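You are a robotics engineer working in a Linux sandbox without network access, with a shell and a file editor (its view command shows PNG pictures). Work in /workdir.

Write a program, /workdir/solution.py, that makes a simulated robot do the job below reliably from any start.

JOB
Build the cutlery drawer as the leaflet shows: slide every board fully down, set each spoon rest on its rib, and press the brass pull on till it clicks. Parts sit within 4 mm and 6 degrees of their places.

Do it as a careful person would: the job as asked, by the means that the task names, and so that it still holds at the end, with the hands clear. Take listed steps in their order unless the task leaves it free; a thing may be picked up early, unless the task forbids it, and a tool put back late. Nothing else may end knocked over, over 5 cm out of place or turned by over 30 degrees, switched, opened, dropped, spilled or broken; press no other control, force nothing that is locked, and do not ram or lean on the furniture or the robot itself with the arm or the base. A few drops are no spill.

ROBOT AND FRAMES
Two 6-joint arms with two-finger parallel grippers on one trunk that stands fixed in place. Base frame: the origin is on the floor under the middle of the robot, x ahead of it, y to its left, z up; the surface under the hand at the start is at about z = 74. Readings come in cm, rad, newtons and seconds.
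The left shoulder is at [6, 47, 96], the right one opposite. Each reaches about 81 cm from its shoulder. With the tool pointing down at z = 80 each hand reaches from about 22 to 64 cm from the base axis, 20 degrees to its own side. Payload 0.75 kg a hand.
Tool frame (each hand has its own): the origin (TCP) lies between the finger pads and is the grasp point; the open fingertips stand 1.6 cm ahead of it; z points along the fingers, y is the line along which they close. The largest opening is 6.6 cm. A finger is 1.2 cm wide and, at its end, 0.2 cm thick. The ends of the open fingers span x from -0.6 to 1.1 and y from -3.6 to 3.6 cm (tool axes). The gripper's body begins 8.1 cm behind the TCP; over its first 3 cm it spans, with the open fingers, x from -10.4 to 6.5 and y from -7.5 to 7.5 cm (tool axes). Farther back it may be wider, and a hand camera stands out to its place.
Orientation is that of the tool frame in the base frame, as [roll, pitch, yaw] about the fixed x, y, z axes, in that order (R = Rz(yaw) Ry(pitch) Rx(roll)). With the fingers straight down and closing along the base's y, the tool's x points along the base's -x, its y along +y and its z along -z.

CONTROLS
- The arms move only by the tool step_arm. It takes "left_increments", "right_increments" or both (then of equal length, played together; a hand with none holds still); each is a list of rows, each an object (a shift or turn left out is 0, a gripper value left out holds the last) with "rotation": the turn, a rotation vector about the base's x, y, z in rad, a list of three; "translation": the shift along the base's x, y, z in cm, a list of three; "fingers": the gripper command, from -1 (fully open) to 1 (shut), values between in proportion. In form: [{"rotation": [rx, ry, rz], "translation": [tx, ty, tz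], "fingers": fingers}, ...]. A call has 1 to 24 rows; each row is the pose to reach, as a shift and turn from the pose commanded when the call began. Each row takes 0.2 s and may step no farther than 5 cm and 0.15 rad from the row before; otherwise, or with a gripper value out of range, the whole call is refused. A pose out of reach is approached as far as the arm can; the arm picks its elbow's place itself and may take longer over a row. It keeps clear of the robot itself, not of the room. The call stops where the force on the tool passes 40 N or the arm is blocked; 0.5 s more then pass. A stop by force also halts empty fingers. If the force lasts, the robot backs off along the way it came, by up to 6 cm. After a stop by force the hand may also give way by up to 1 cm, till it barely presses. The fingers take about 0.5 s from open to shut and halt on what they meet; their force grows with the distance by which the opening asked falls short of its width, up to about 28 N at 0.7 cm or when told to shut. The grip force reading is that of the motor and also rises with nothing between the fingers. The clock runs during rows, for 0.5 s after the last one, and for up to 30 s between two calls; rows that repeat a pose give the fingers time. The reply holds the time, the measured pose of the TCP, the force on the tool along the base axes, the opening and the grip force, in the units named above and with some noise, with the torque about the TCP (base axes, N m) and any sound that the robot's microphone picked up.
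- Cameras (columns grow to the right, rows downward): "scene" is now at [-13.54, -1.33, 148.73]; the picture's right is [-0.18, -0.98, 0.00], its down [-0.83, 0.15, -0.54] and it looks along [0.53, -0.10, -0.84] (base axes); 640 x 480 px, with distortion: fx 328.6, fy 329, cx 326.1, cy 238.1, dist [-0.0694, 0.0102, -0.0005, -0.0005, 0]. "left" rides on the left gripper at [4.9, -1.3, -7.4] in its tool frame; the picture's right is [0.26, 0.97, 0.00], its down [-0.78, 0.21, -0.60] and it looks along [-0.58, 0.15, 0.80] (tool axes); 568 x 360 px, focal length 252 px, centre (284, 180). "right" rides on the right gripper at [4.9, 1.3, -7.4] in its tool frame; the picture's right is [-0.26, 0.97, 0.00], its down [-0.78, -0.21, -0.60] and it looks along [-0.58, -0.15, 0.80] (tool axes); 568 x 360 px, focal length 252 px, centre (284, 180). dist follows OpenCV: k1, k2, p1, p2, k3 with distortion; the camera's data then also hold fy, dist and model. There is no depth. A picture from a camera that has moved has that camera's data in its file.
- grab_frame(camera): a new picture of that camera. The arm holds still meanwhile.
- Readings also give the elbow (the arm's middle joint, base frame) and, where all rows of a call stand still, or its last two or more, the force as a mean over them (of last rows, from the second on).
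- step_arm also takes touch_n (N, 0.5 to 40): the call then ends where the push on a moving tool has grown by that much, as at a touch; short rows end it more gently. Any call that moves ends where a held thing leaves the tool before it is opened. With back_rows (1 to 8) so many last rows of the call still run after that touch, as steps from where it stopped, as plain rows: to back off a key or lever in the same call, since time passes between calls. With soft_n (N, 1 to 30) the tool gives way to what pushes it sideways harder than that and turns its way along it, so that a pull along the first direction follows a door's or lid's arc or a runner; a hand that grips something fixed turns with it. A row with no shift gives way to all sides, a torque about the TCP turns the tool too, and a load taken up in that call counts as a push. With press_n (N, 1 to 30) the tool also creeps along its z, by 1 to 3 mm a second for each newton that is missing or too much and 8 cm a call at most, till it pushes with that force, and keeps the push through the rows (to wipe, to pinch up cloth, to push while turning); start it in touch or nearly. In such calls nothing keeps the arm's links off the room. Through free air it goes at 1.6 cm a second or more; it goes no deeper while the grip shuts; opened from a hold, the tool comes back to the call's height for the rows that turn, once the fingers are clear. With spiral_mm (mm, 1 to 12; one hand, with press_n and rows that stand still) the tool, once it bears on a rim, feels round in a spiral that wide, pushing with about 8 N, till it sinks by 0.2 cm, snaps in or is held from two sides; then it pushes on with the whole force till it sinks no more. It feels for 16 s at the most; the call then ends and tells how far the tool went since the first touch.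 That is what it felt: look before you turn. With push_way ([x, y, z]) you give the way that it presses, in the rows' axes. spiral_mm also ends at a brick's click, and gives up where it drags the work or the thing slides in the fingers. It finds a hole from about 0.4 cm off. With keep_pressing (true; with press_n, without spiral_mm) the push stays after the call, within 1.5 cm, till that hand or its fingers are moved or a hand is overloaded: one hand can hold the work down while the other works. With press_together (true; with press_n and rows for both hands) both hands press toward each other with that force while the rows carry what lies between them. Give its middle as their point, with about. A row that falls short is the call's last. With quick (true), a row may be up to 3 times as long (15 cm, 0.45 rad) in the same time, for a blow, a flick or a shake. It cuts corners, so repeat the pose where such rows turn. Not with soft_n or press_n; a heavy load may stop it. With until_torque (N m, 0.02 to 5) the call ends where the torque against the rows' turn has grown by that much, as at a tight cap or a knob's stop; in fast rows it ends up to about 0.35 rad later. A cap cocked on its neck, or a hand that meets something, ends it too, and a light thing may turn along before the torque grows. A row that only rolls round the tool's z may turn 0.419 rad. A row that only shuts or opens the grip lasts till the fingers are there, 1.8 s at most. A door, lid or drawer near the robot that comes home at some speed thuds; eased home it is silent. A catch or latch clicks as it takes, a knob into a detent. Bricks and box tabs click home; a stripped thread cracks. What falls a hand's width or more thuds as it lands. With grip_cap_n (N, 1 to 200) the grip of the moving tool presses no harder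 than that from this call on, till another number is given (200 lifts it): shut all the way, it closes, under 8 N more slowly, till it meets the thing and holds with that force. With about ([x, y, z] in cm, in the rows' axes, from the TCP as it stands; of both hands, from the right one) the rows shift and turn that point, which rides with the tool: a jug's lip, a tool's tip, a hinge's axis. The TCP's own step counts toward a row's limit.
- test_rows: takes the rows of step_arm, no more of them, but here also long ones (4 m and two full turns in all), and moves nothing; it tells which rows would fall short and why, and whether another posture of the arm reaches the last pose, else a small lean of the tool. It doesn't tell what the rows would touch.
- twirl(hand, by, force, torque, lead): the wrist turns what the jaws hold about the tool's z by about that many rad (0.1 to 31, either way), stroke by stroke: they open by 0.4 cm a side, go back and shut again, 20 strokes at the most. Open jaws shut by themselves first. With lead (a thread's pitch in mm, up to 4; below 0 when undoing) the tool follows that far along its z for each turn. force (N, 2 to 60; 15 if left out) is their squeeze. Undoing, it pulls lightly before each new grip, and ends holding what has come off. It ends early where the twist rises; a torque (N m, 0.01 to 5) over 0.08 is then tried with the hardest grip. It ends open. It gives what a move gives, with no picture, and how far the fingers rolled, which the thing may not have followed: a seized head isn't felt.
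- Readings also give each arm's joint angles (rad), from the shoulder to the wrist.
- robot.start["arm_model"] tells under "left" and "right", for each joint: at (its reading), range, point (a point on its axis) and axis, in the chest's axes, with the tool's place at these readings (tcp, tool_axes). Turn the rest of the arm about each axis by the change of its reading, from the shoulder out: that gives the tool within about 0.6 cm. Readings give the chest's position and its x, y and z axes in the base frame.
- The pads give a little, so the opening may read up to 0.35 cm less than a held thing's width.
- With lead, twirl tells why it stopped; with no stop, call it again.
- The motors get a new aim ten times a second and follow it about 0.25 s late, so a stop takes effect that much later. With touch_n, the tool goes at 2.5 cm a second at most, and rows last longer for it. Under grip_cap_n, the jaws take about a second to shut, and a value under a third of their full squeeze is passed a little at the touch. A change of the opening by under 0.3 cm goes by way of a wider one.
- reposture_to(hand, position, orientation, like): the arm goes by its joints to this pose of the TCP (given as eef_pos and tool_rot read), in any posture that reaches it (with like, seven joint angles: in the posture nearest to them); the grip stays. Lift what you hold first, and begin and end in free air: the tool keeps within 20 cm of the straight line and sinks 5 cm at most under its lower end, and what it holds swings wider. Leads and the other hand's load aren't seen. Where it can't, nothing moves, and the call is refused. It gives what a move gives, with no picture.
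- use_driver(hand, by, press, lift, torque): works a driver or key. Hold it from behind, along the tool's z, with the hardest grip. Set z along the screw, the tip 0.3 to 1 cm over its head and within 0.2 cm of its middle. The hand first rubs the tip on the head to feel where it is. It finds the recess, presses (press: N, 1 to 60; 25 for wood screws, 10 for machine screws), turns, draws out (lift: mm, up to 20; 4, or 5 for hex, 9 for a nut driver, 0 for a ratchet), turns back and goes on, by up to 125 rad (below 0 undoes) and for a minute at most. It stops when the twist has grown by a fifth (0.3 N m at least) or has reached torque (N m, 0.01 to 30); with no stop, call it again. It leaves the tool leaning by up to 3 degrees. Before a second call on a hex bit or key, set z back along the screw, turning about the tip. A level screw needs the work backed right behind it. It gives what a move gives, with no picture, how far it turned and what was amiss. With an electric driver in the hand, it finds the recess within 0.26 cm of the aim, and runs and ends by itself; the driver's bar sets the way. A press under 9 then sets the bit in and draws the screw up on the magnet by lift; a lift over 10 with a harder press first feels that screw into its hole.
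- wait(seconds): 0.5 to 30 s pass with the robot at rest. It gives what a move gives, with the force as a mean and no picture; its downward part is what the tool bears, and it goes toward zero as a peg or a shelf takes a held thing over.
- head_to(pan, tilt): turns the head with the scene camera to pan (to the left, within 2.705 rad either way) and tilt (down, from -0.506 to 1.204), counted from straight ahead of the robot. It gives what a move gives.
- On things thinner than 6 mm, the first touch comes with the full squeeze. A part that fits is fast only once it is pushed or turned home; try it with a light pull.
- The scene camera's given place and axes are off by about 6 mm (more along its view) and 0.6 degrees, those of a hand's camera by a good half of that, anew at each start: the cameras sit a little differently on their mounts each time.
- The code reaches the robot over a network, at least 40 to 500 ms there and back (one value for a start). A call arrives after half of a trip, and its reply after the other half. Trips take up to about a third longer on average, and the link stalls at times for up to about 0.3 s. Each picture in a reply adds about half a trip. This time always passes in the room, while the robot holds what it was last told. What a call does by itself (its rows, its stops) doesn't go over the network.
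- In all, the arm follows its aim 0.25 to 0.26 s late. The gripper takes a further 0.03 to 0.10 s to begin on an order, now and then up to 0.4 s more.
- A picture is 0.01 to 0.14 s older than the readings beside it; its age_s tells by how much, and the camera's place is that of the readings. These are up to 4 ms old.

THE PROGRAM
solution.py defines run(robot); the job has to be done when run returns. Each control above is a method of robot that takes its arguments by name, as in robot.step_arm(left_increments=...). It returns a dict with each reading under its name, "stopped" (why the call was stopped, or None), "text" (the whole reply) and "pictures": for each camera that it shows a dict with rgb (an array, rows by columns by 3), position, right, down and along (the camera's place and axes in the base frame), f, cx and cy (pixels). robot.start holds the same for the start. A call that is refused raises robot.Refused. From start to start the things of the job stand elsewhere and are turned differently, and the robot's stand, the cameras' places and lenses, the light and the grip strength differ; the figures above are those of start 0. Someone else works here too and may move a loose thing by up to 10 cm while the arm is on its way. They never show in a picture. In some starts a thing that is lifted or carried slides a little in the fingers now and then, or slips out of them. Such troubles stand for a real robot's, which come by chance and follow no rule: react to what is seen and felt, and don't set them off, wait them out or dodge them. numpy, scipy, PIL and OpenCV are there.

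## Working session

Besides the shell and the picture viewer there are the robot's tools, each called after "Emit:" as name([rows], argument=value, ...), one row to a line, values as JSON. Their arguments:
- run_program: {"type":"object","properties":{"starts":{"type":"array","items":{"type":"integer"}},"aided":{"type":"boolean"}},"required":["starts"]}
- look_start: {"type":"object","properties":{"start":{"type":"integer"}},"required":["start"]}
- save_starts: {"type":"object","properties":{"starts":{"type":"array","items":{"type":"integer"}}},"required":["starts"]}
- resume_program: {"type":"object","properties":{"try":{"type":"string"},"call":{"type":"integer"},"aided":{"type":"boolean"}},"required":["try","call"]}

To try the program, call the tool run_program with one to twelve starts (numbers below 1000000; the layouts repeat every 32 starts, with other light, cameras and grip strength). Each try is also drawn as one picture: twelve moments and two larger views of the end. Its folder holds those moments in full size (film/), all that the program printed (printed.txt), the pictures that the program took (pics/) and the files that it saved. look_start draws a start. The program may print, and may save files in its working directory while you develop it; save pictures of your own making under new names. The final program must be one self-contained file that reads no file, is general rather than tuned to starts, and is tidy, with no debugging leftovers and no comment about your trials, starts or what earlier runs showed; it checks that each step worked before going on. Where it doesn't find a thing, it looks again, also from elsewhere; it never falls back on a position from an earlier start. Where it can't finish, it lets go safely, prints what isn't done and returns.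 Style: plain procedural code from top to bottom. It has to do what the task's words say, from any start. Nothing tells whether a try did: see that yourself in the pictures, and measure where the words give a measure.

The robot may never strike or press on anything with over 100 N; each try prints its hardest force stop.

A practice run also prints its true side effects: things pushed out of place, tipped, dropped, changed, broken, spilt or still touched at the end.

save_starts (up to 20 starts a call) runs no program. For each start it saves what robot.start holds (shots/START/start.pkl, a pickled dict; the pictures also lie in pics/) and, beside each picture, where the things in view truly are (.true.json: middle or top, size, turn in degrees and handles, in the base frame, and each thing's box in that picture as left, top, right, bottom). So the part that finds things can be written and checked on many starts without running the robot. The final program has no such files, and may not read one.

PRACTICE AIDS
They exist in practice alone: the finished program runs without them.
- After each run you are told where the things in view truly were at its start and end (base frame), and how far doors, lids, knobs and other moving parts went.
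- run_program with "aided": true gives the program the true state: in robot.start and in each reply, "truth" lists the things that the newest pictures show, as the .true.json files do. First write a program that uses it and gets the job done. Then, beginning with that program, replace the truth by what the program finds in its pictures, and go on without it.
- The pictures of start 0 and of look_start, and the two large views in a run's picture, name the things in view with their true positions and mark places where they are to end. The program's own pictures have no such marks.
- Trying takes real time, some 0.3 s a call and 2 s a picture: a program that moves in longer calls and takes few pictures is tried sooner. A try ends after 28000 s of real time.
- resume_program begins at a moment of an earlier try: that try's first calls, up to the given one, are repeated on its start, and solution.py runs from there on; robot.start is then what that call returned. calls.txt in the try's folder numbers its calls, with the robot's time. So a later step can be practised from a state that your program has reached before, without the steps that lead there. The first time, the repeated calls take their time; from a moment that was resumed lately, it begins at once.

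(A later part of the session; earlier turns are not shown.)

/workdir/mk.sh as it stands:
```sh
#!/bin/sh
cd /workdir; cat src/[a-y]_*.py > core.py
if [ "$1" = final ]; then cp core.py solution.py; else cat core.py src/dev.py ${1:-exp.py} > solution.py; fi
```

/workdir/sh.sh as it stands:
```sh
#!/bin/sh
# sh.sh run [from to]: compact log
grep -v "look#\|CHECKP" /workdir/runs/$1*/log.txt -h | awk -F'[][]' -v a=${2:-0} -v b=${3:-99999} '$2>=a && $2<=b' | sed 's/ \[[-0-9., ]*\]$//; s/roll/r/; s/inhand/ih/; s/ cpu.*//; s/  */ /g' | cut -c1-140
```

```bash
cd /workdir && ./mk.sh && python -c "import solution"
```

```text
(no output)
```

Emit:
run_program(starts=[96,97,100], aided=true)

```text
start 96: the program ran to its end; ended at 2089 s after 969 calls; force stops 0; side effects: none; picture: runs/031_start96/film.png
truly, at the start (base frame, cm): drawer shell middle [37.2, -4.5, 77.5], turned 90.0 degrees; grooved end board middle [39.5, 36.5, 77.6], turned -90.0 degrees; grooved end board middle [39.5, 32.5, 77.6], turned -90.0 degrees; long divider middle [39.5, 28.5, 77.0], turned 0.0 degrees; long divider middle [39.5, 24.7, 77.0], turned 0.0 degrees; long divider middle [39.5, 20.9, 77.0], turned 0.0 degrees; cross divider middle [42.5, -30.0, 77.0], turned -90.0 degrees; cross divider middle [42.5, -33.8, 77.0], turned -90.0 degrees; spoon rest middle [51.9, -57.3, 75.3], turned -171.0 degrees; spoon rest middle [67.3, -43.2, 75.3], turned 27.0 degrees; spoon rest middle [62.1, -29.1, 75.3], turned 55.0 degrees; spoon rest middle [27.3, -26.3, 75.3], turned 30.0 degrees; drawer front middle [42.5, -38.5, 78.8], turned -90.0 degrees; edge pull middle [31.3, -48.7, 74.8], turned -25.0 degrees
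truly, at the end (base frame, cm): drawer shell middle [40.5, -10.6, 77.5], turned -22.0 degrees; grooved end board middle [54.6, -16.3, 77.9], turned 158.0 degrees; grooved end board middle [25.7, -4.8, 77.9], turned -22.0 degrees; long divider middle [42.1, -5.5, 77.3], turned -22.0 degrees; long divider middle [40.1, -10.5, 77.3], turned -22.0 degrees; long divider middle [38.1, -15.6, 77.3], turned -22.0 degrees; cross divider middle [44.1, -12.1, 77.3], turned -22.0 degrees; cross divider middle [49.1, -14.1, 77.3], turned -22.0 degrees; spoon rest middle [30.8, -9.7, 76.2], turned -22.0 degrees; spoon rest middle [34.8, 0.3, 76.2], turned 158.0 degrees; spoon rest middle [32.8, -4.6, 76.2], turned 158.0 degrees; spoon rest middle [28.8, -14.7, 76.2], turned 158.0 degrees; drawer front middle [57.2, -17.2, 78.3], turned -22.0 degrees; edge pull middle [58.6, -17.8, 81.6], turned -21.0 degrees
Not done: 1 x pull

start 97: the program ran to its end; ended at 2795 s after 1206 calls; force stops 14, the hardest at 40 N; side effects: none; picture: runs/031_start97/film.png
truly, at the start (base frame, cm): drawer shell middle [40.8, 1.0, 77.5], turned 92.0 degrees; grooved end board middle [39.5, 36.5, 77.6], turned -90.0 degrees; grooved end board middle [39.5, 32.5, 77.6], turned -90.0 degrees; long divider middle [39.5, 28.5, 77.0], turned 0.0 degrees; long divider middle [39.5, 24.7, 77.0], turned 0.0 degrees; long divider middle [39.5, 20.9, 77.0], turned 0.0 degrees; cross divider middle [42.5, -30.0, 77.0], turned -90.0 degrees; cross divider middle [42.5, -33.8, 77.0], turned -90.0 degrees; spoon rest middle [63.7, -34.6, 75.3], turned 120.0 degrees; spoon rest middle [57.9, -48.1, 75.3], turned 152.0 degrees; spoon rest middle [23.0, -39.0, 75.3], turned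 -40.0 degrees; spoon rest middle [39.0, -48.1, 75.3], turned -171.0 degrees; drawer front middle [42.5, -38.5, 78.8], turned -90.0 degrees; edge pull middle [51.3, -21.2, 74.8], turned -1.0 degrees; drawer leaflet middle [73.7, -7.1, 87.3], turned -94.0 degrees
truly, at the end (base frame, cm): drawer shell middle [39.1, -10.3, 77.8], turned -31.0 degrees; grooved end board middle [52.2, -18.0, 78.2], turned 149.0 degrees; grooved end board middle [25.4, -2.3, 78.2], turned -31.0 degrees; long divider middle [41.6, -5.5, 77.5], turned -30.0 degrees; long divider middle [38.8, -10.2, 77.6], turned -30.0 degrees; long divider middle [36.0, -14.9, 77.7], turned -30.0 degrees; cross divider middle [42.4, -12.3, 77.6], turned -31.0 degrees; cross divider middle [47.1, -15.1, 77.6], turned 149.0 degrees; spoon rest middle [32.4, -3.3, 76.4], turned 150.0 degrees; spoon rest middle [26.8, -12.7, 76.7], turned 149.0 degrees; spoon rest middle [35.2, 1.5, 76.3], turned -31.0 degrees; spoon rest middle [29.6, -8.0, 76.6], turned -30.0 degrees; drawer front middle [54.6, -19.4, 79.4], turned -31.0 degrees; edge pull middle [52.6, -26.4, 74.8], turned 6.0 degrees
Not done: 1 x front, 1 x pull

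start 100: the program ran to its end; ended at 2918 s after 1115 calls; force stops 1, the hardest at 40 N; side effects: none; picture: runs/031_start100/film.png
truly, at the start (base frame, cm): drawer shell middle [44.8, -2.1, 77.5], turned -94.0 degrees; grooved end board middle [39.5, 36.5, 77.6], turned -90.0 degrees; grooved end board middle [39.5, 32.5, 77.6], turned -90.0 degrees; long divider middle [39.5, 28.5, 77.0], turned 0.0 degrees; long divider middle [39.5, 24.7, 77.0], turned 0.0 degrees; long divider middle [39.5, 20.9, 77.0], turned 0.0 degrees; cross divider middle [42.5, -30.0, 77.0], turned -90.0 degrees; cross divider middle [42.5, -33.8, 77.0], turned -90.0 degrees; spoon rest middle [35.2, -45.6, 75.3], turned -64.0 degrees; spoon rest middle [64.6, -37.0, 75.3], turned 83.0 degrees; spoon rest middle [34.7, -58.6, 75.3], turned 130.0 degrees; spoon rest middle [52.7, -49.6, 75.3], turned -45.0 degrees; drawer front middle [42.5, -38.5, 78.8], turned -90.0 degrees; edge pull middle [24.2, -21.4, 74.8], turned -129.0 degrees; drawer leaflet middle [73.8, -3.6, 87.3], turned -99.0 degrees
truly, at the end (base frame, cm): drawer shell middle [51.2, -8.0, 77.5], turned 84.0 degrees; grooved end board middle [49.5, -23.9, 77.9], turned 84.0 degrees; grooved end board middle [52.6, 7.1, 77.9], turned -96.0 degrees; long divider middle [56.5, -8.9, 77.3], turned 84.0 degrees; long divider middle [51.1, -8.4, 77.3], turned 84.0 degrees; long divider middle [45.6, -7.8, 77.3], turned 84.0 degrees; cross divider middle [51.5, -4.2, 77.3], turned 84.0 degrees; cross divider middle [52.0, 1.3, 77.3], turned -96.0 degrees; spoon rest middle [53.6, -17.6, 79.4], turned -96.0 degrees; spoon rest middle [53.0, -17.6, 76.2], turned 84.0 degrees; spoon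 rest middle [41.9, -16.5, 76.2], turned -96.0 degrees; spoon rest middle [47.6, -17.1, 76.2], turned 84.0 degrees; drawer front middle [42.5, -38.5, 78.8], turned -90.0 degrees; edge pull middle [24.2, -21.4, 74.8], turned -129.0 degrees
Not done: 2 x spoon rest, 1 x front, 1 x pull
```

```bash
cd /workdir && ./sh.sh 031_start96 | grep -v "^\[[0-9]*\]  *[a-z_]*<" | cut -c1-130 | head -150
```

```text
[0] afresh left True [0. 0. 0. 0. 0. 0.] 0.0
[0] afresh right True [0. 0. 0. 0. 0. 0.] 0.0
[9] find scene shell 0.83/0.12 True [37. -4.] 2,5,0,-0°
[9] find scene left rack 0.83/0.12 True [40. 29.] -
[9] find scene right rack 0.76/0.12 True [ 43. -34.] -
[9] find scene leaflet 0.73/0.12 True [66. 1.] -
[9] find scene front 0.76/0.04 True [ 43. -39.] 10,-1,-5,0°
[9] find scene pull 0.95/0.12 True [ 31. -48.] 3,2,-0,-1°
[9] find scene spoon rest 0.84/0.02 True [ 63. -29.] 8,2,0,3°
[9] find scene spoon rest 0.82/0.02 True [ 68. -43.] 8,1,0,2°
[9] find scene spoon rest 0.81/0.00 True [ 53. -57.] 8,0,0,3°
[9] find scene spoon rest 0.81/0.12 True [ 28. -26.] 3,2,0,3°
[9] find scene stand 0.74/0.12 True [ 26. -31.] -
[38] afresh left True [ 7. -2. 1. -49. 1. -1.] 0.1
[50] afresh left True [ 9. 2. -5. -49. 2. 2.] 0.9
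[62] afresh left True [ 10. 2. -4. -48. 1. -1.] -0.7
[72] calibrate_arm left -> True
[82] afresh right True [ 4. 9. -16. -40. 40. -47.] 0.0
[100] afresh right True [ 5. 3. -10. -42. 38. -44.] 0.9
[118] afresh right True [ 5. 1. -7. -40. 37. -44.] -1.0
[128] calibrate_arm right -> True
[133] find right front 0.86/0.03 True [ 42. -39.] -7,-4,0,-1°
[139] find right front 0.84/0.04 True [ 42. -39.] -6,-4,-1,0°
[145] find right front 0.88/0.05 True [ 42. -39.] -6,-4,0,-1°
[145] inspect front -> True
[157] find right pull 0.97/0.12 True [ 30. -49.] -6,-4,1,-1°
[157] inspect pull -> True
[168] find right spoon rest 0.83/0.12 True [ 62. -30.] -3,-6,0,-1°
[168] inspect spoon rest -> True
[176] find right spoon rest 0.86/0.12 True [ 67. -44.] -5,-7,0,-1°
[176] inspect spoon rest -> True
[185] find right spoon rest 0.83/0.12 True [ 51. -58.] -7,-6,0,-1°
[185] inspect spoon rest -> True
[185] sh -3,-2,-1,-0° sp -5,-2,0,-1° fr -5,-4,-1,-1° pu -7,-3,0,-1° sp -4,-6,0,-1° sp -5,-7,-0,-1° sp -7,-6,0,-1°
[185] missing [] edge 22.0 offs [array([ 23., 4., -6., -49., 2., 0.]), array([ 5., 9., -12., -39., 38., -45.])]
[195] WAY end board left 1 [ 0. 0. -1. -1.7 0. 4.2] 6.9 real 178
[209] pick -> True
[235] bring -> True
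[247] enter -> True
[255] put_in -> True
[261] leave -> None
[267] SITS True [0.6 -0.9 0.5 -0.3 -0.1 0.2] 0.75 true in shell [15.1 0. 3.9] tilt 0 est
[267] make_sure -> True
[279] better_shell_path -> tuple
[348] slide_shell -> True
[348] SHELL [40. -6.] -45 goal [40. -6.] -45
[353] WAY end board left 0 [ 0. 0. -1. -1.7 0. 4.2] 6.9 real 346
[369] pick -> True
[390] bring -> True
[401] enter -> True
[410] put_in -> True
[416] leave -> None
[421] SITS True [0.4 -0.4 1.0 -0.2 -0.3 -0.2] 0.75 true in shell [-15.98 -0. 3.9 ] tilt 0 est
[421] make_sure -> True
[432] WAY long divider left 2 [ 0.16 0. -0.99 -3. 0. 3.38] 6.6 real 408
[445] pick -> True
[463] bring -> True
[502] enter -> False
[543] enter -> True
[565] put_in -> True
[571] leave -> None
[578] SITS True [0.7 -0.6 1.1 0.8 -0.0 0.1] 0.78 true in shell [-0.4 5.45 3.3 ] tilt 0 est
[578] make_sure -> True
[589] WAY long divider left 1 [ 0.16 0. -0.99 -3. 0. 3.38] 6.3 real 556
[604] pick -> True
[637] bring -> True
[670] enter -> False
[712] enter -> False
[746] enter -> True
[794] enter -> True
[826] enter -> True
[846] put_in -> True
[851] leave -> None
[857] SITS True [1.3 -1.6 1.0 0.1 -0.0 0.3] 0.73 true in shell [-0.35 -0.06 3.3 ] tilt 0 est
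[857] make_sure -> True
[870] WAY long divider left 0 [ 0.31 0. -0.95 -3. 0. 3.32] 6.3 real 828
[884] pick -> True
[917] bring -> True
[930] enter -> True
[942] put_in -> True
[948] leave -> None
[948] SITS True [-0.2 -0.4 0.6 0.1 0.0 -0.0] 0.72 true in shell [-0.52 -5.37 3.3 ] tilt 0 est
[948] make_sure -> True
[960] WAY cross divider right 0 [ 0. 0. -1. -2.73 0. 3.6 ] 6.8 real 920
[976] pick -> True
[997] bring -> True
[1017] enter -> True
[1056] enter -> True
[1083] put_in -> True
[1088] leave -> None
[1097] SITS True [1.3 0.1 0.6 0.5 -0.1 0.2] 0.90 true in shell [3.82 0.07 3.3 ] tilt 0 est
[1097] make_sure -> True
[1108] WAY cross divider right 1 [ 0. 0. -1. -2.73 0. 4.3 ] 5.4 real 1061
[1120] pick -> True
[1139] bring -> True
[1169] enter -> True
[1196] put_in -> True
[1202] leave -> None
[1207] SITS True [1.5 1.3 0.2 1.2 0.2 0.2] 0.86 true in shell [9.33 0.14 3.3 ] tilt 0 est
[1207] make_sure -> True
[1219] WAY spoon rest right 0 [ 0. 0. -1. 0. 0. 2.2] 7.0 real 1166
[1232] pick -> True
[1258] bring -> True
[1298] put_in -> True
[1304] leave -> None
[1308] SITS True [2.9 -0.7 1.7 -0.9 -1.2 0.0] 0.87 true in shell [-9.26 -7.99 2.2 ] tilt 0 est
[1308] make_sure -> True
[1324] WAY spoon rest right 1 [ 0. 0. -1. 0. 0. 2.2] 7.0 real 1265
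[1338] pick -> True
[1364] bring -> True
[1394] put_in -> True
[1400] leave -> None
[1403] SITS True [0.6 -0.0 1.9 -0.4 0.7 -0.1] 0.56 true in shell [-9.33 -2.83 2.2 ] tilt 0 est
[1403] make_sure -> True
[1415] WAY spoon rest right 2 [ 0.16 0. -0.99 0. 0. 2.18] 6.9 real 1340
[1429] pick -> True
[1450] bring -> True
[1482] put_in -> True
[1488] leave -> None
[1488] SITS True [2.1 0.0 1.9 -0.5 -1.1 0.1] 0.84 true in shell [-9.4 2.9 2.2] tilt 0 est
[1488] make_sure -> True
[1501] better_shell_path -> tuple
[1501] way_aside spoon rest -> SimpleNamespace
[1517] pick -> True
[1532] set_down -> True
[1532] get_rid_of -> None
[1532] make_room -> True
[1539] better_shell_path -> tuple
[1570] slide_shell -> True
[1570] SHELL [ 40. -11.] -22 goal [ 40. -11.] -22
[1575] WAY spoon rest right 3 [ 0. 0. -1. 0. 0. 2.2] 7.5 real 1478
[1587] pick -> True
[1622] bring -> True
[1660] put_in -> True
[1666] leave -> None
[1670] SITS False [-0.8 -0.1 2.2 -0.1 3.4 0.2] 0.73 true in shell [-9.37 7.97 2.2 ] tilt 0 est
[1696] press left -> None
[1704] poke spoon rest -> None
[1711] SITS True [-1.2 -0.2 1.5 -0.1 -0.6 0.6] 0.56 true in shell [-9.37 7.97 2.2 ] tilt 0 est
[1711] make_sure -> True
[1722] WAY front right 0 [ 0.16 0. -0.99 -4. 0. 7.18] 6.6 real 1590
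[1734] pick -> True
[1758] bring -> True
[1784] put_in -> True
[1790] leave -> None
[1790] SITS True [0.6 -1.8 -1.9 1.4 -0.1 -0.0] 0.87 true in shell [17.94 -0.09 4.3 ] tilt 3 est
[1790] make_sure -> True
[1807] WAY pull right 0 [ 0.31 0. -0.95 0. -1. 2.12] 6.5 real 1662
[1822] pick -> True
[1855] bring -> True
```

View /workdir/runs/031_start96/film.png

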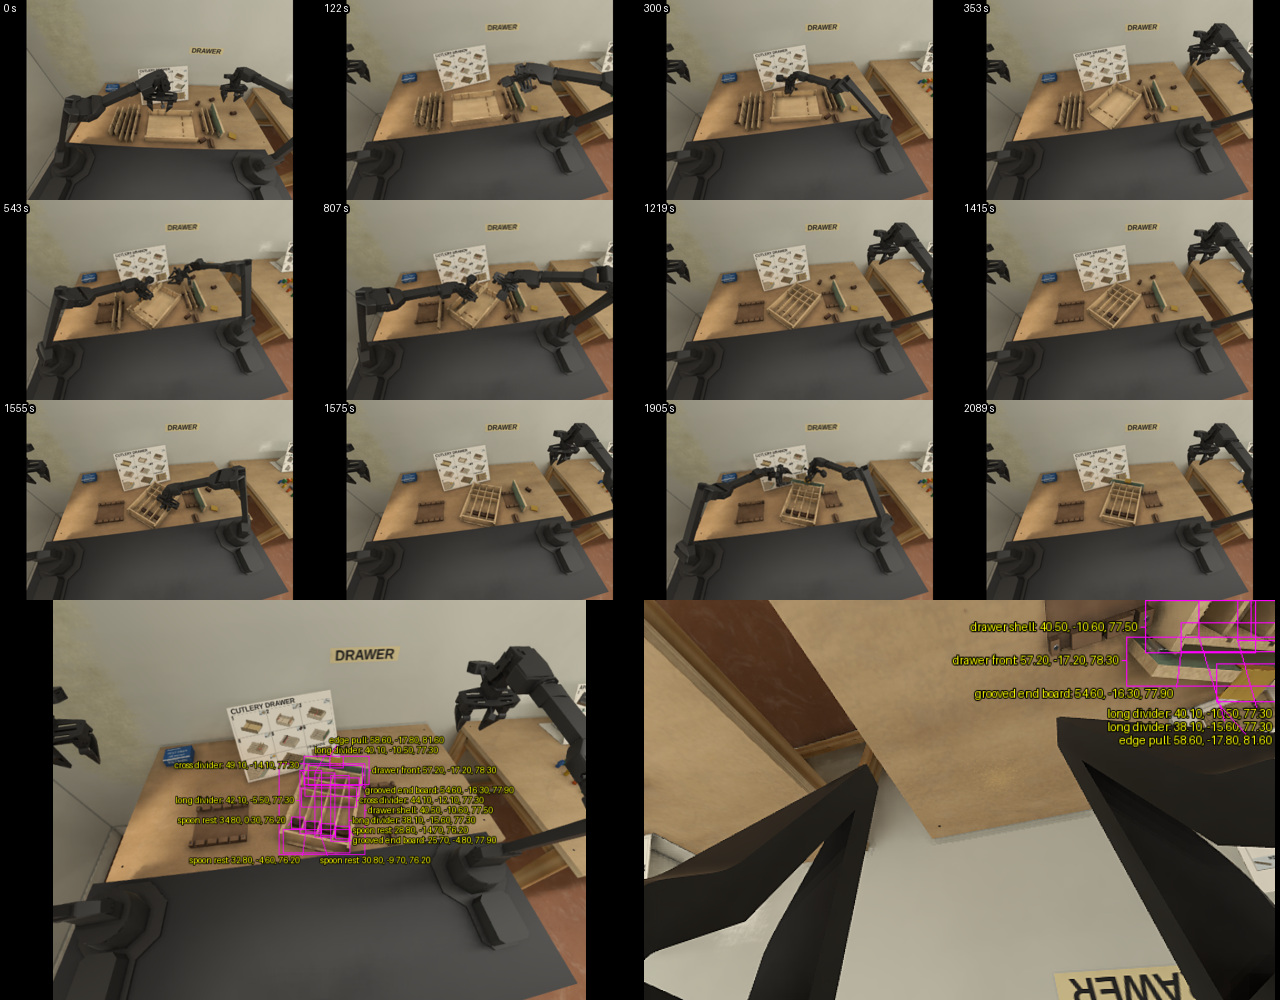

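```bash
cd /workdir && ./sh.sh 031_start96 1850 | cut -c1-150; grep -c . runs/031_start96/calls.txt; awk '{print $0}' runs/031_start96/calls.txt | tail -3; ls runs/031_start96/pics | wc -l
```

```text
[1855] bring<g x -1.5 y 1.7 1.5 z 19.0 19.4 r -0.4 ih -0.2 sh 0.96
[1855] bring -> True
[1860] hover<put_in x -0.5 y -0.6 -0.8 z 24.8 24.7 r 0.4 ih -0.0 sh 1.02
[1872] sink<put_pull x 1.4 y -1.3 -1.2 z 4.4 4.2 r 0.6 ih 0.4 sh 0.85
[1874] centre<put_pull x 1.9 y -1.2 -1.2 z 3.6 3.4 r 0.5 ih 0.3 sh 0.84
[1876] centre<put_pull x 1.9 y -1.1 -1.3 z 3.4 3.1 r 0.5 ih 0.4 sh 0.86
[1878] centre<put_pull x 1.0 y -1.2 -1.5 z 3.6 3.1 r 0.5 ih 0.4 sh 0.85
[1881] centre<put_pull x 0.7 y -1.0 -1.3 z 4.1 3.3 r 0.4 ih 0.4 sh 0.84
[1883] centre<put_pull x 0.5 y -1.1 -1.5 z 4.3 3.4 r 0.4 ih 0.3 sh 0.85
[1888] press right -> None
[1888] put_pull<put_in x 4.4 y -0.6 -1.1 z 0.5 1.7 r -0.2 ih -2.0 sh 0.77
[1891] centre<put_pull x 1.8 y -0.9 -1.4 z 0.0 1.3 r -0.6 ih -2.9 sh 0.77
[1893] centre<put_pull x 1.5 y -0.7 -1.3 z 0.0 1.4 r -0.7 ih -3.1 sh 0.80
[1895] centre<put_pull x 1.5 y -1.0 -1.6 z 0.1 1.3 r -1.1 ih -3.1 sh 0.80
[1897] centre<put_pull x 1.2 y -1.0 -1.4 z 0.3 1.4 r -1.3 ih -3.2 sh 0.81
[1899] centre<put_pull x 1.8 y -1.0 -1.4 z 0.2 1.5 r -1.6 ih -3.4 sh 0.82
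[1905] press right -> None
[1905] put_pull<put_in x 6.3 y -0.8 -0.9 z 0.9 4.5 r -1.8 ih -5.6 sh 0.91
[1907] centre<put_pull x 1.3 y -0.9 -1.1 z -0.6 1.5 r -2.0 ih -5.5 sh 0.82
[1909] centre<put_pull x 1.0 y -1.1 -1.3 z -0.5 1.4 r -2.2 ih -5.5 sh 0.81
[1911] centre<put_pull x -0.6 y -1.1 -1.3 z 0.6 2.1 r -2.2 ih -5.5 sh 0.87
[1914] centre<put_pull x 0.3 y -1.4 -1.7 z -0.6 1.2 r -2.2 ih -5.4 sh 0.80
[1914] SOUND ['heard: snap'] snap
[1920] press right -> None
[1920] put_pull<put_in x -1.3 y 0.0 -0.5 z -10.9 -9.9 r -1.5 ih -5.5 sh 0.16
[1920] put_in -> True
[1926] leave -> None
[1926] SITS False [0.0 -1.5 -8.6 -1.2 1.9 0.4] 0.06 true in shell [19.48 0.1 7.6 ] tilt 3 est
[1926] make_sure -> False
[1942] find scene pull 0.37/0.00 False [ 58. -18.] 
[1942] find scene pull 0.37/0.00 False [ 58. -18.] 
[1959] find right pull 0.77/0.04 True [ 60. -14.] 294,339,3,-88°
[1969] find right pull 0.44/0.12 False [ 60. -14.] 
[1969] inspect pull -> False
[1979] find right pull 0.71/0.00 True [ 59. -20.] 284,287,4,3°
[1994] find right pull 0.30/0.00 False [ 59. -20.] 
[1994] inspect pull -> False
[2011] find right pull 0.25/0.01 False [ 59. -20.] 
[2022] find left pull 0.30/0.01 False [ 59. -20.] 
[2031] find right pull 0.90/0.11 True [ 58. -19.] 275,297,-2,92°
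[2038] find right pull 0.27/0.00 False [ 58. -19.] 
[2038] inspect pull -> False
[2046] find right pull 0.00/0.12 False [ 58. -19.] 
[2056] find right pull 0.30/0.00 False [ 58. -19.] 
[2071] find left pull 0.42/0.01 False [ 58. -19.] 
[2071] hunt pull -> False
[2071] find_again pull -> False
[2089] END [('pull', [0])]
969
967 2085.9 s step_arm
968 2087.9 s step_arm
969 2088.7 s reposture_to
692
```

```bash
cd /workdir && ./sh.sh 031_start97 190 | grep -v "^\[[0-9]*\]  *[a-z_]*<" | grep -v "leave\|make_sure -> T\|pick -> T\|bring -> T\|get_rid" | cut -c1-130 | head -170
```

```text
[236] enter -> True
[246] put_in -> True
[255] SITS True [-0.3 -0.5 0.5 0.0 -0.4 -0.1] 0.83 true in shell [15.11 0.07 3.9 ] tilt 0 est
[267] better_shell_path -> tuple
[360] slide_shell -> True
[360] SHELL [41. 1.] -22 goal [41. 1.] -22
[366] WAY end board left 0 [ 0. 0. -1. 1.7 0. 4.2] 6.9 real 354
[426] enter -> True
[447] put_in -> True
[458] SITS True [-0.9 -1.0 0.6 -0.6 -0.2 0.1] 0.82 true in shell [-15.9 -0.17 3.9 ] tilt 0 est
[470] WAY long divider left 2 [ 0. 0. -1. 0. 0. 3.4] 7.0 real 434
[530] enter -> True
[553] put_in -> True
[565] SITS True [0.7 -0.4 0.2 -0.9 0.0 0.0] 0.67 true in shell [-0.37 5.46 3.3 ] tilt 0 est
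[578] WAY long divider left 1 [ 0.16 0. -0.99 0. 0. 3.38] 6.9 real 528
[623] enter -> True
[646] put_in -> True
[658] SITS True [-0.5 -1.7 1.2 0.3 0.3 0.5] 0.73 true in shell [-0.41 -0.06 3.3 ] tilt 0 est
[670] WAY long divider left 0 [ 0.16 0. -0.99 -3. 0. 3.38] 6.6 real 605
[751] enter -> True
[772] put_in -> True
[782] SITS True [0.2 -0.8 0.4 -0.6 0.0 0.1] 0.74 true in shell [-0.35 -5.53 3.3 ] tilt 0 est
[795] WAY cross divider right 0 [ 0.16 0. -0.99 -2.73 0. 3.58] 6.7 real 721
[840] enter -> True
[868] put_in -> True
[883] SITS True [0.9 0.4 0.5 0.5 0.3 -0.3] 1.03 true in shell [3.82 0.14 3.3 ] tilt 0 est
[899] better_shell_path -> tuple
[925] slide_shell -> True
[925] SHELL [39. -2.] -12 goal [39. -2.] -12
[931] WAY cross divider right 1 [-0.16 0. -0.99 2.73 0. 4.28] 5.0 real 843
[989] enter -> True
[1016] put_in -> True
[1030] SITS True [-0.6 -0.6 0.3 -0.1 0.1 -0.1] 0.88 true in shell [9.3 0.03 3.3 ] tilt 0 est
[1043] WAY spoon rest right 0 [ 0. 0. -1. 0. 0. 2.2] 7.0 real 947
[1124] put_in -> True
[1143] SITS True [0.8 -0.1 2.2 -0.2 -0.4 1.0] 0.82 true in shell [-9.41 -8.14 2.2 ] tilt 0 est
[1162] WAY spoon rest right 1 [ 0. 0. -1. 0. 0. 2.2] 7.0 real 1048
[1206] STOP None ["left hand out of reach, approached as far as the arm can: row 1 (row 1: the arm would meet the robot's body; sh
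[1207] put_in -> False
[1222] STOP stopped in row 3 (left hand): the arm was blocked (forearm on the robot's body); the commanded pose is now the measure
[1273] put_in -> True
[1279] SITS False [2.6 -0.2 2.3 0.1 -0.7 0.0] 0.73 true in shell [-9.38 -2.51 2.2 ] tilt 0 est
[1307] press left -> None
[1314] poke spoon rest -> None
[1318] SITS False [1.4 -0.3 5.5 -0.5 0.9 -0.2] 0.57 true in shell [-9.38 -2.51 2.2 ] tilt 0 est
[1335] press left -> None
[1343] poke spoon rest -> None
[1343] SITS True [1.3 0.0 1.1 -0.8 -0.1 -0.4] 0.57 true in shell [-9.38 -2.51 2.2 ] tilt 0 est
[1354] WAY spoon rest right 2 [ 0.16 0. -0.99 0. 0. 2.58] 5.5 real 1222
[1453] put_in -> True
[1459] SITS False [1.8 -0.0 2.6 0.0 -0.1 0.3] 0.92 true in shell [-9.43 3. 2.2 ] tilt 0 est
[1484] press left -> None
[1491] poke spoon rest -> None
[1496] SITS False [1.6 0.1 6.2 -0.9 1.1 -0.2] 0.77 true in shell [-9.43 3. 2.2 ] tilt 0 est
[1513] press left -> None
[1521] poke spoon rest -> None
[1521] SITS True [1.2 0.1 1.3 -0.8 0.5 -0.1] 0.61 true in shell [-9.43 3. 2.2 ] tilt 0 est
[1532] better_shell_path -> tuple
[1532] way_aside spoon rest -> SimpleNamespace
[1569] set_down -> True
[1569] make_room -> True
[1574] better_shell_path -> tuple
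[1574] WAY spoon rest right 3 [ 0.16 0. -0.99 0. 0. 2.58] 5.3 real 1402
[1650] put_in -> True
[1656] SITS False [1.3 -0.3 2.6 -0.0 -0.1 0.2] 0.90 true in shell [-9.44 8.32 2.2 ] tilt 0 est
[1689] press left -> None
[1697] poke spoon rest -> None
[1701] SITS True [1.5 -0.5 1.1 -1.2 0.0 0.1] 0.62 true in shell [-9.44 8.32 2.2 ] tilt 0 est
[1712] better_shell_path -> tuple
[1712] WAY front right 0 [ 0.31 0. -0.95 -4. 0. 7.12] 4.7 real 1507
[1922] put_in -> False
[2108] put_in -> False
[2174] STOP stopped in row 14 (right hand): the force on the tool passed its limit at 40 N (the readings are from after the stop);
[2190] STOP stopped in row 12 (right hand): the force on the tool passed its limit at 40 N (the readings are from after the stop);
[2198] STOP stopped in row 6 (right hand): the force on the tool passed its limit at 40 N (the readings are from after the stop); 
[2205] STOP stopped in row 6 (right hand): the force on the tool passed its limit at 40 N (the readings are from after the stop); 
[2282] put_in -> False
[2304] find scene front 0.61/0.03 True [ 68. -12.] 255,272,5,-107°
[2314] find right front 0.67/0.12 True [ 57. -11.] 141,280,-1,70°
[2314] inspect front -> True
[2314] find_again front -> True
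[2314] WAY front right 0 [ 0.45 0. -0.89 0. 0. 7.03] 6.5 real 2169
[2327] pick -> False
[2334] find scene front 0.62/0.03 True [69. -9.] 263,297,4,-106°
[2342] find right front 0.57/0.03 False [69. -9.] 
[2342] inspect front -> False
[2342] find scene front 0.58/0.00 False [69. -9.] 
[2355] find right front 0.81/0.07 True [ 57. -10.] 143,293,-2,71°
[2369] find right front 0.60/0.06 False [ 57. -10.] 
[2369] inspect front -> False
[2387] find right front 0.73/0.00 True [ 59. -10.] 161,284,12,69°
[2404] find right front 0.73/0.12 True [ 56. -10.] 135,284,5,71°
[2404] inspect front -> True
[2404] hunt front -> True
[2404] find_again front -> True
[2404] WAY front right 0 [ 0.31 0. -0.95 -4. 0. 7.12] 6.9 real 2240
[2431] STOP stopped in row 7 (right hand): the force on the tool passed its limit at 40 N (the readings are from after the stop); 
[2435] STOP stopped in row 3 (right hand): the force on the tool passed its limit at 40 N (the readings are from after the stop); 
[2437] bring -> False
[2437] STOP stopped in row 4 (right hand): the force on the tool passed its limit at 40 N (the readings are from after the stop); 
[2439] bring -> False
[2439] STOP stopped in row 4 (right hand): the force on the tool passed its limit at 40 N (the readings are from after the stop); 
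[2440] bring -> False
[2440] STOP stopped in row 4 (right hand): the force on the tool passed its limit at 40 N (the readings are from after the stop); 
[2443] set_down -> False
[2456] find scene front 0.76/0.05 True [ 56. -15.] 132,235,5,65°
[2464] find right front 0.75/0.01 True [ 58. -18.] 160,212,-8,-117°
[2473] find right front 0.54/0.12 False [ 58. -18.] 
[2473] inspect front -> False
[2473] find scene front 0.78/0.08 True [ 57. -16.] 142,230,-5,65°
[2487] find right front 0.82/0.12 True [ 65. -20.] 226,187,8,64°
[2487] inspect front -> True
[2487] find_again front -> True
[2487] better_shell_path -> tuple
[2487] way_aside front -> None
[2487] way_aside front -> None
[2487] way_aside pull -> None
[2487] make_room -> False
[2496] find scene front 0.76/0.10 True [ 56. -15.] 137,237,-2,-112°
[2505] find right front 0.69/0.03 True [ 64. -15.] 213,243,-16,-122°
[2519] find right front 0.62/0.03 False [ 64. -15.] 
[2519] inspect front -> False
[2519] find scene front 0.52/0.02 False [ 64. -15.] 
[2536] find right front 0.69/0.12 True [ 51. -13.] 81,262,7,-119°
[2545] find right front 0.82/0.12 True [ 55. -15.] 127,235,5,64°
[2545] inspect front -> True
[2545] hunt front -> True
[2545] find_again front -> True
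[2545] WAY front right 0 [ 0.16 0. -0.99 0. 0. 7.18] 7.7 real 2362
[2564] STOP stopped in row 9 (right hand): the force on the tool passed its limit at 40 N (the readings are from after the stop); 
[2569] STOP stopped in row 3 (right hand): the force on the tool passed its limit at 40 N (the readings are from after the stop); 
[2572] bring -> False
[2572] STOP stopped in row 3 (right hand): the force on the tool passed its limit at 40 N (the readings are from after the stop); 
[2573] bring -> False
[2573] STOP stopped in row 5 (right hand): the force on the tool passed its limit at 40 N (the readings are from after the stop); 
[2574] bring -> False
[2574] STOP stopped in row 5 (right hand): the force on the tool passed its limit at 40 N (the readings are from after the stop); 
[2577] set_down -> False
[2588] find scene front 0.69/0.00 True [ 55. -18.] 125,209,4,62°
[2599] find right front 0.60/0.12 False [ 55. -18.] 
[2599] inspect front -> False
[2599] find scene front 0.67/0.07 True [ 55. -18.] 120,207,10,-118°
[2610] find right front 0.70/0.06 True [ 56. -20.] 137,191,6,60°
[2621] find right front 0.75/0.01 True [ 58. -22.] 150,168,-7,63°
[2629] find right front 0.51/0.01 False [ 58. -22.] 
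[2629] inspect front -> False
[2640] find right front 0.42/0.03 False [ 57. -22.] 
[2657] find right front 0.38/0.03 False [ 57. -22.] 
[2665] find right front 0.56/0.00 False [ 57. -22.] 
[2683] find right front 0.31/0.03 False [ 57. -22.] 
[2701] find right front 0.30/0.03 False [ 57. -22.] 
[2722] find right front 0.76/0.12 True [ 59. -18.] 163,203,7,57°
[2745] find right front 0.66/0.02 True [ 54. -23.] 113,154,2,61°
[2760] find right front 0.63/0.01 False [ 54. -23.] 
[2760] inspect front -> False
[2769] find right front 0.30/0.01 False [ 54. -23.] 
[2778] find left front 0.39/0.01 False [ 54. -23.] 
[2778] hunt front -> False
[2778] find_again front -> False
[2795] END [('front', [0]), ('pull', [0])]
```

```bash
cd /workdir && ./sh.sh 031_start97 1712 2290 | cut -c1-150 | head -70
```

```text
[1712] better_shell_path -> tuple
[1712] WAY front right 0 [ 0.31 0. -0.95 -4. 0. 7.12] 4.7 real 1507
[1727] pick -> True
[1742] bring<g x -11.8 y -4.2 -1.8 z 102.1 74.2 r 0.2 ih 4.9 sh 1.14
[1753] bring<g x -1.8 y -6.5 -6.8 z 35.5 33.4 r 0.5 ih 5.2 sh 0.93
[1753] bring -> True
[1758] hover<put_in x -0.2 y -6.4 -7.6 z 40.6 41.4 r 0.1 ih 5.1 sh 0.99
[1762] put_front<put_in x 1.0 y -1.1 -1.8 z 43.5 45.4 r 1.5 ih 5.2 sh 1.03
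[1774] sink<put_front x 0.8 y -1.6 -0.8 z 28.0 28.0 r 1.8 ih 5.8 sh 1.04
[1778] withdraw<put_in x 0.4 y -2.4 -0.6 z 49.1 48.2 r 1.7 ih 6.0 sh 1.06
[1780] hover<put_in x 0.1 y -8.6 -7.7 z 40.4 40.1 r 0.0 ih 6.1 sh 0.96
[1783] put_front<put_in x -0.1 y 0.1 -0.8 z 42.1 42.9 r 2.2 ih 6.0 sh 1.03
[1796] sink<put_front x 0.9 y -1.2 -3.8 z 27.9 31.0 r 2.0 ih 6.3 sh 1.04
[1799] withdraw<put_in x 1.2 y -2.0 -5.9 z 49.5 53.9 r 1.7 ih 6.1 sh 1.10
[1808] put_in<g x 1.0 y -1.5 -5.6 z 50.2 54.8 r 1.6 ih 6.1 sh 1.01
[1811] hover<put_in x -0.2 y -5.1 -5.5 z 43.0 43.0 r 0.2 ih 6.1 sh 1.04
[1814] put_front<put_in x 0.1 y -0.4 -2.3 z 44.6 45.1 r 1.4 ih 6.1 sh 1.01
[1827] sink<put_front x -0.2 y 0.0 -1.2 z 24.6 24.0 r 1.4 ih 6.6 sh 1.02
[1831] put_front<put_in x -0.1 y -2.1 -2.7 z 8.8 0.8 r -0.3 ih 9.0 sh 1.06
[1836] withdraw<put_in x -0.2 y -2.4 -3.9 z 61.5 49.8 r -0.4 ih 10.1 sh 1.03
[1839] hover<put_in x 0.0 y -8.3 -7.5 z 40.6 40.5 r -0.0 ih 10.0 sh 1.04
[1842] put_front<put_in x -0.8 y -0.6 -1.1 z 42.0 41.2 r 2.0 ih 10.1 sh 1.02
[1855] sink<put_front x -0.2 y -0.7 -1.1 z 25.0 25.6 r 1.9 ih 10.2 sh 1.02
[1859] put_front<put_in x -0.3 y -1.7 -2.0 z 8.5 -1.6 r -0.2 ih 13.0 sh 1.06
[1864] withdraw<put_in x -0.8 y -1.3 -1.2 z 59.0 47.1 r -0.1 ih 13.1 sh 1.01
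[1872] put_in<g x 0.5 y -2.0 -0.9 z 60.9 48.3 r -0.3 ih 13.2 sh 1.13
[1875] hover<put_in x 2.6 y -7.8 -7.3 z 44.5 45.7 r -0.6 ih 13.2 sh 1.17
[1878] put_front<put_in x -1.8 y -0.5 -1.8 z 42.7 41.3 r 1.4 ih 13.2 sh 1.14
[1890] sink<put_front x 0.1 y -0.9 -4.0 z 26.4 31.9 r 1.7 ih 13.0 sh 1.12
[1894] withdraw<put_in x -0.8 y -2.3 -6.5 z 48.2 53.6 r 1.5 ih 13.0 sh 1.12
[1897] hover<put_in x -0.1 y -7.4 -5.6 z 40.3 40.2 r -0.1 ih 13.0 sh 1.16
[1900] put_front<put_in x -6.2 y -1.0 -1.5 z 39.6 35.3 r 2.0 ih 13.1 sh 1.11
[1911] sink<put_front x -4.4 y -1.5 -5.3 z 32.1 21.8 r 1.9 ih 16.0 sh 1.13
[1914] withdraw<put_in x -6.4 y 0.1 -4.8 z 58.6 46.3 r 2.4 ih 16.2 sh 1.15
[1922] put_in<g x -6.5 y -0.7 -6.4 z 60.0 47.6 r 2.7 ih 16.3 sh 1.04
[1922] put_in -> False
[1930] bring<g x -0.7 y -8.1 -9.2 z 101.8 101.8 r -0.3 ih 16.3 sh 1.04
[1947] bring<g x 1.0 y -7.9 -8.0 z 44.3 45.4 r -0.2 ih 16.5 sh 1.10
[1947] bring -> True
[1950] put_front<put_in x -1.9 y -1.0 -1.0 z 44.2 43.1 r 1.7 ih 16.6 sh 1.15
[1963] sink<put_front x 0.6 y -1.5 -1.8 z 22.0 22.1 r 1.5 ih 16.9 sh 1.14
[1967] put_front<put_in x 0.3 y -2.2 -2.9 z 9.2 -1.7 r -0.2 ih 20.3 sh 1.11
[1972] withdraw<put_in x 1.4 y -2.8 -1.5 z 59.3 46.3 r -0.2 ih 20.7 sh 1.12
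[1975] hover<put_in x 0.1 y -6.7 -8.3 z 41.0 41.4 r 0.2 ih 20.7 sh 1.09
[1978] put_front<put_in x -2.1 y -0.4 -1.1 z 41.4 40.3 r 2.0 ih 20.9 sh 1.16
[1991] sink<put_front x 1.6 y -0.5 0.9 z 26.5 28.1 r 1.9 ih 21.2 sh 1.13
[1994] withdraw<put_in x 0.5 y -1.2 0.8 z 49.6 49.1 r 1.8 ih 21.4 sh 1.15
[2000] put_in<g x -0.4 y -1.1 -0.3 z 50.1 49.1 r 1.7 ih 21.5 sh 1.03
[2003] hover<put_in x -0.7 y -6.6 -8.7 z 38.1 37.1 r 0.3 ih 21.5 sh 0.99
[2006] put_front<put_in x -2.5 y -0.8 -1.1 z 38.6 37.4 r 2.1 ih 21.6 sh 1.08
[2017] sink<put_front x -1.5 y -1.0 -2.5 z 29.9 29.9 r 2.4 ih 22.8 sh 1.08
[2020] withdraw<put_in x -2.1 y -0.4 -0.4 z 50.1 50.2 r 2.3 ih 22.8 sh 1.07
[2023] hover<put_in x 1.8 y -7.0 -7.4 z 43.7 45.2 r -0.1 ih 22.8 sh 1.03
[2026] put_front<put_in x -1.4 y -1.4 -2.0 z 44.6 43.1 r 1.7 ih 23.1 sh 1.02
[2039] sink<put_front x -0.2 y -0.9 -1.7 z 26.7 25.9 r 2.0 ih 23.4 sh 1.07
[2042] withdraw<put_in x 0.1 y -1.9 -3.0 z 50.3 49.2 r 1.9 ih 23.4 sh 1.07
[2051] put_in<g x 0.9 y -2.7 -2.9 z 50.5 49.5 r 1.8 ih 23.5 sh 1.09
[2054] hover<put_in x 0.1 y -5.6 -4.8 z 36.1 36.8 r 0.2 ih 23.4 sh 1.07
[2059] hover<put_in x -1.6 y -6.8 -7.5 z 42.6 41.6 r -0.3 ih 23.4 sh 1.02
[2062] put_front<put_in x 0.1 y -1.6 -3.4 z 45.0 46.6 r 1.5 ih 23.4 sh 1.07
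[2075] sink<put_front x 0.8 y -2.1 -4.9 z 26.8 31.8 r 2.0 ih 23.6 sh 1.06
[2078] withdraw<put_in x 2.6 y -2.6 -4.0 z 49.3 55.2 r 2.0 ih 23.6 sh 1.07
[2081] hover<put_in x -1.1 y -6.0 -6.7 z 41.7 40.0 r 0.2 ih 23.6 sh 1.00
[2084] put_front<put_in x -1.1 y -1.3 -3.2 z 43.3 44.3 r 2.0 ih 23.8 sh 1.00
[2097] sink<put_front x 2.6 y -1.3 -5.0 z 25.3 28.9 r 1.9 ih 24.2 sh 1.09
[2100] withdraw<put_in x 1.9 y -3.7 -9.4 z 49.9 53.4 r 1.3 ih 24.3 sh 1.09
[2108] put_in<g x 0.7 y -2.9 -10.2 z 50.1 53.8 r 1.3 ih 24.4 sh 1.09
[2108] put_in -> False
[2116] bring<g x -0.3 y -5.4 -4.3 z 102.7 102.4 r -0.1 ih 24.5 sh 1.05
[2133] bring<g x 2.0 y -9.0 -8.6 z 42.1 43.5 r 0.2 ih 24.6 sh 1.09
```

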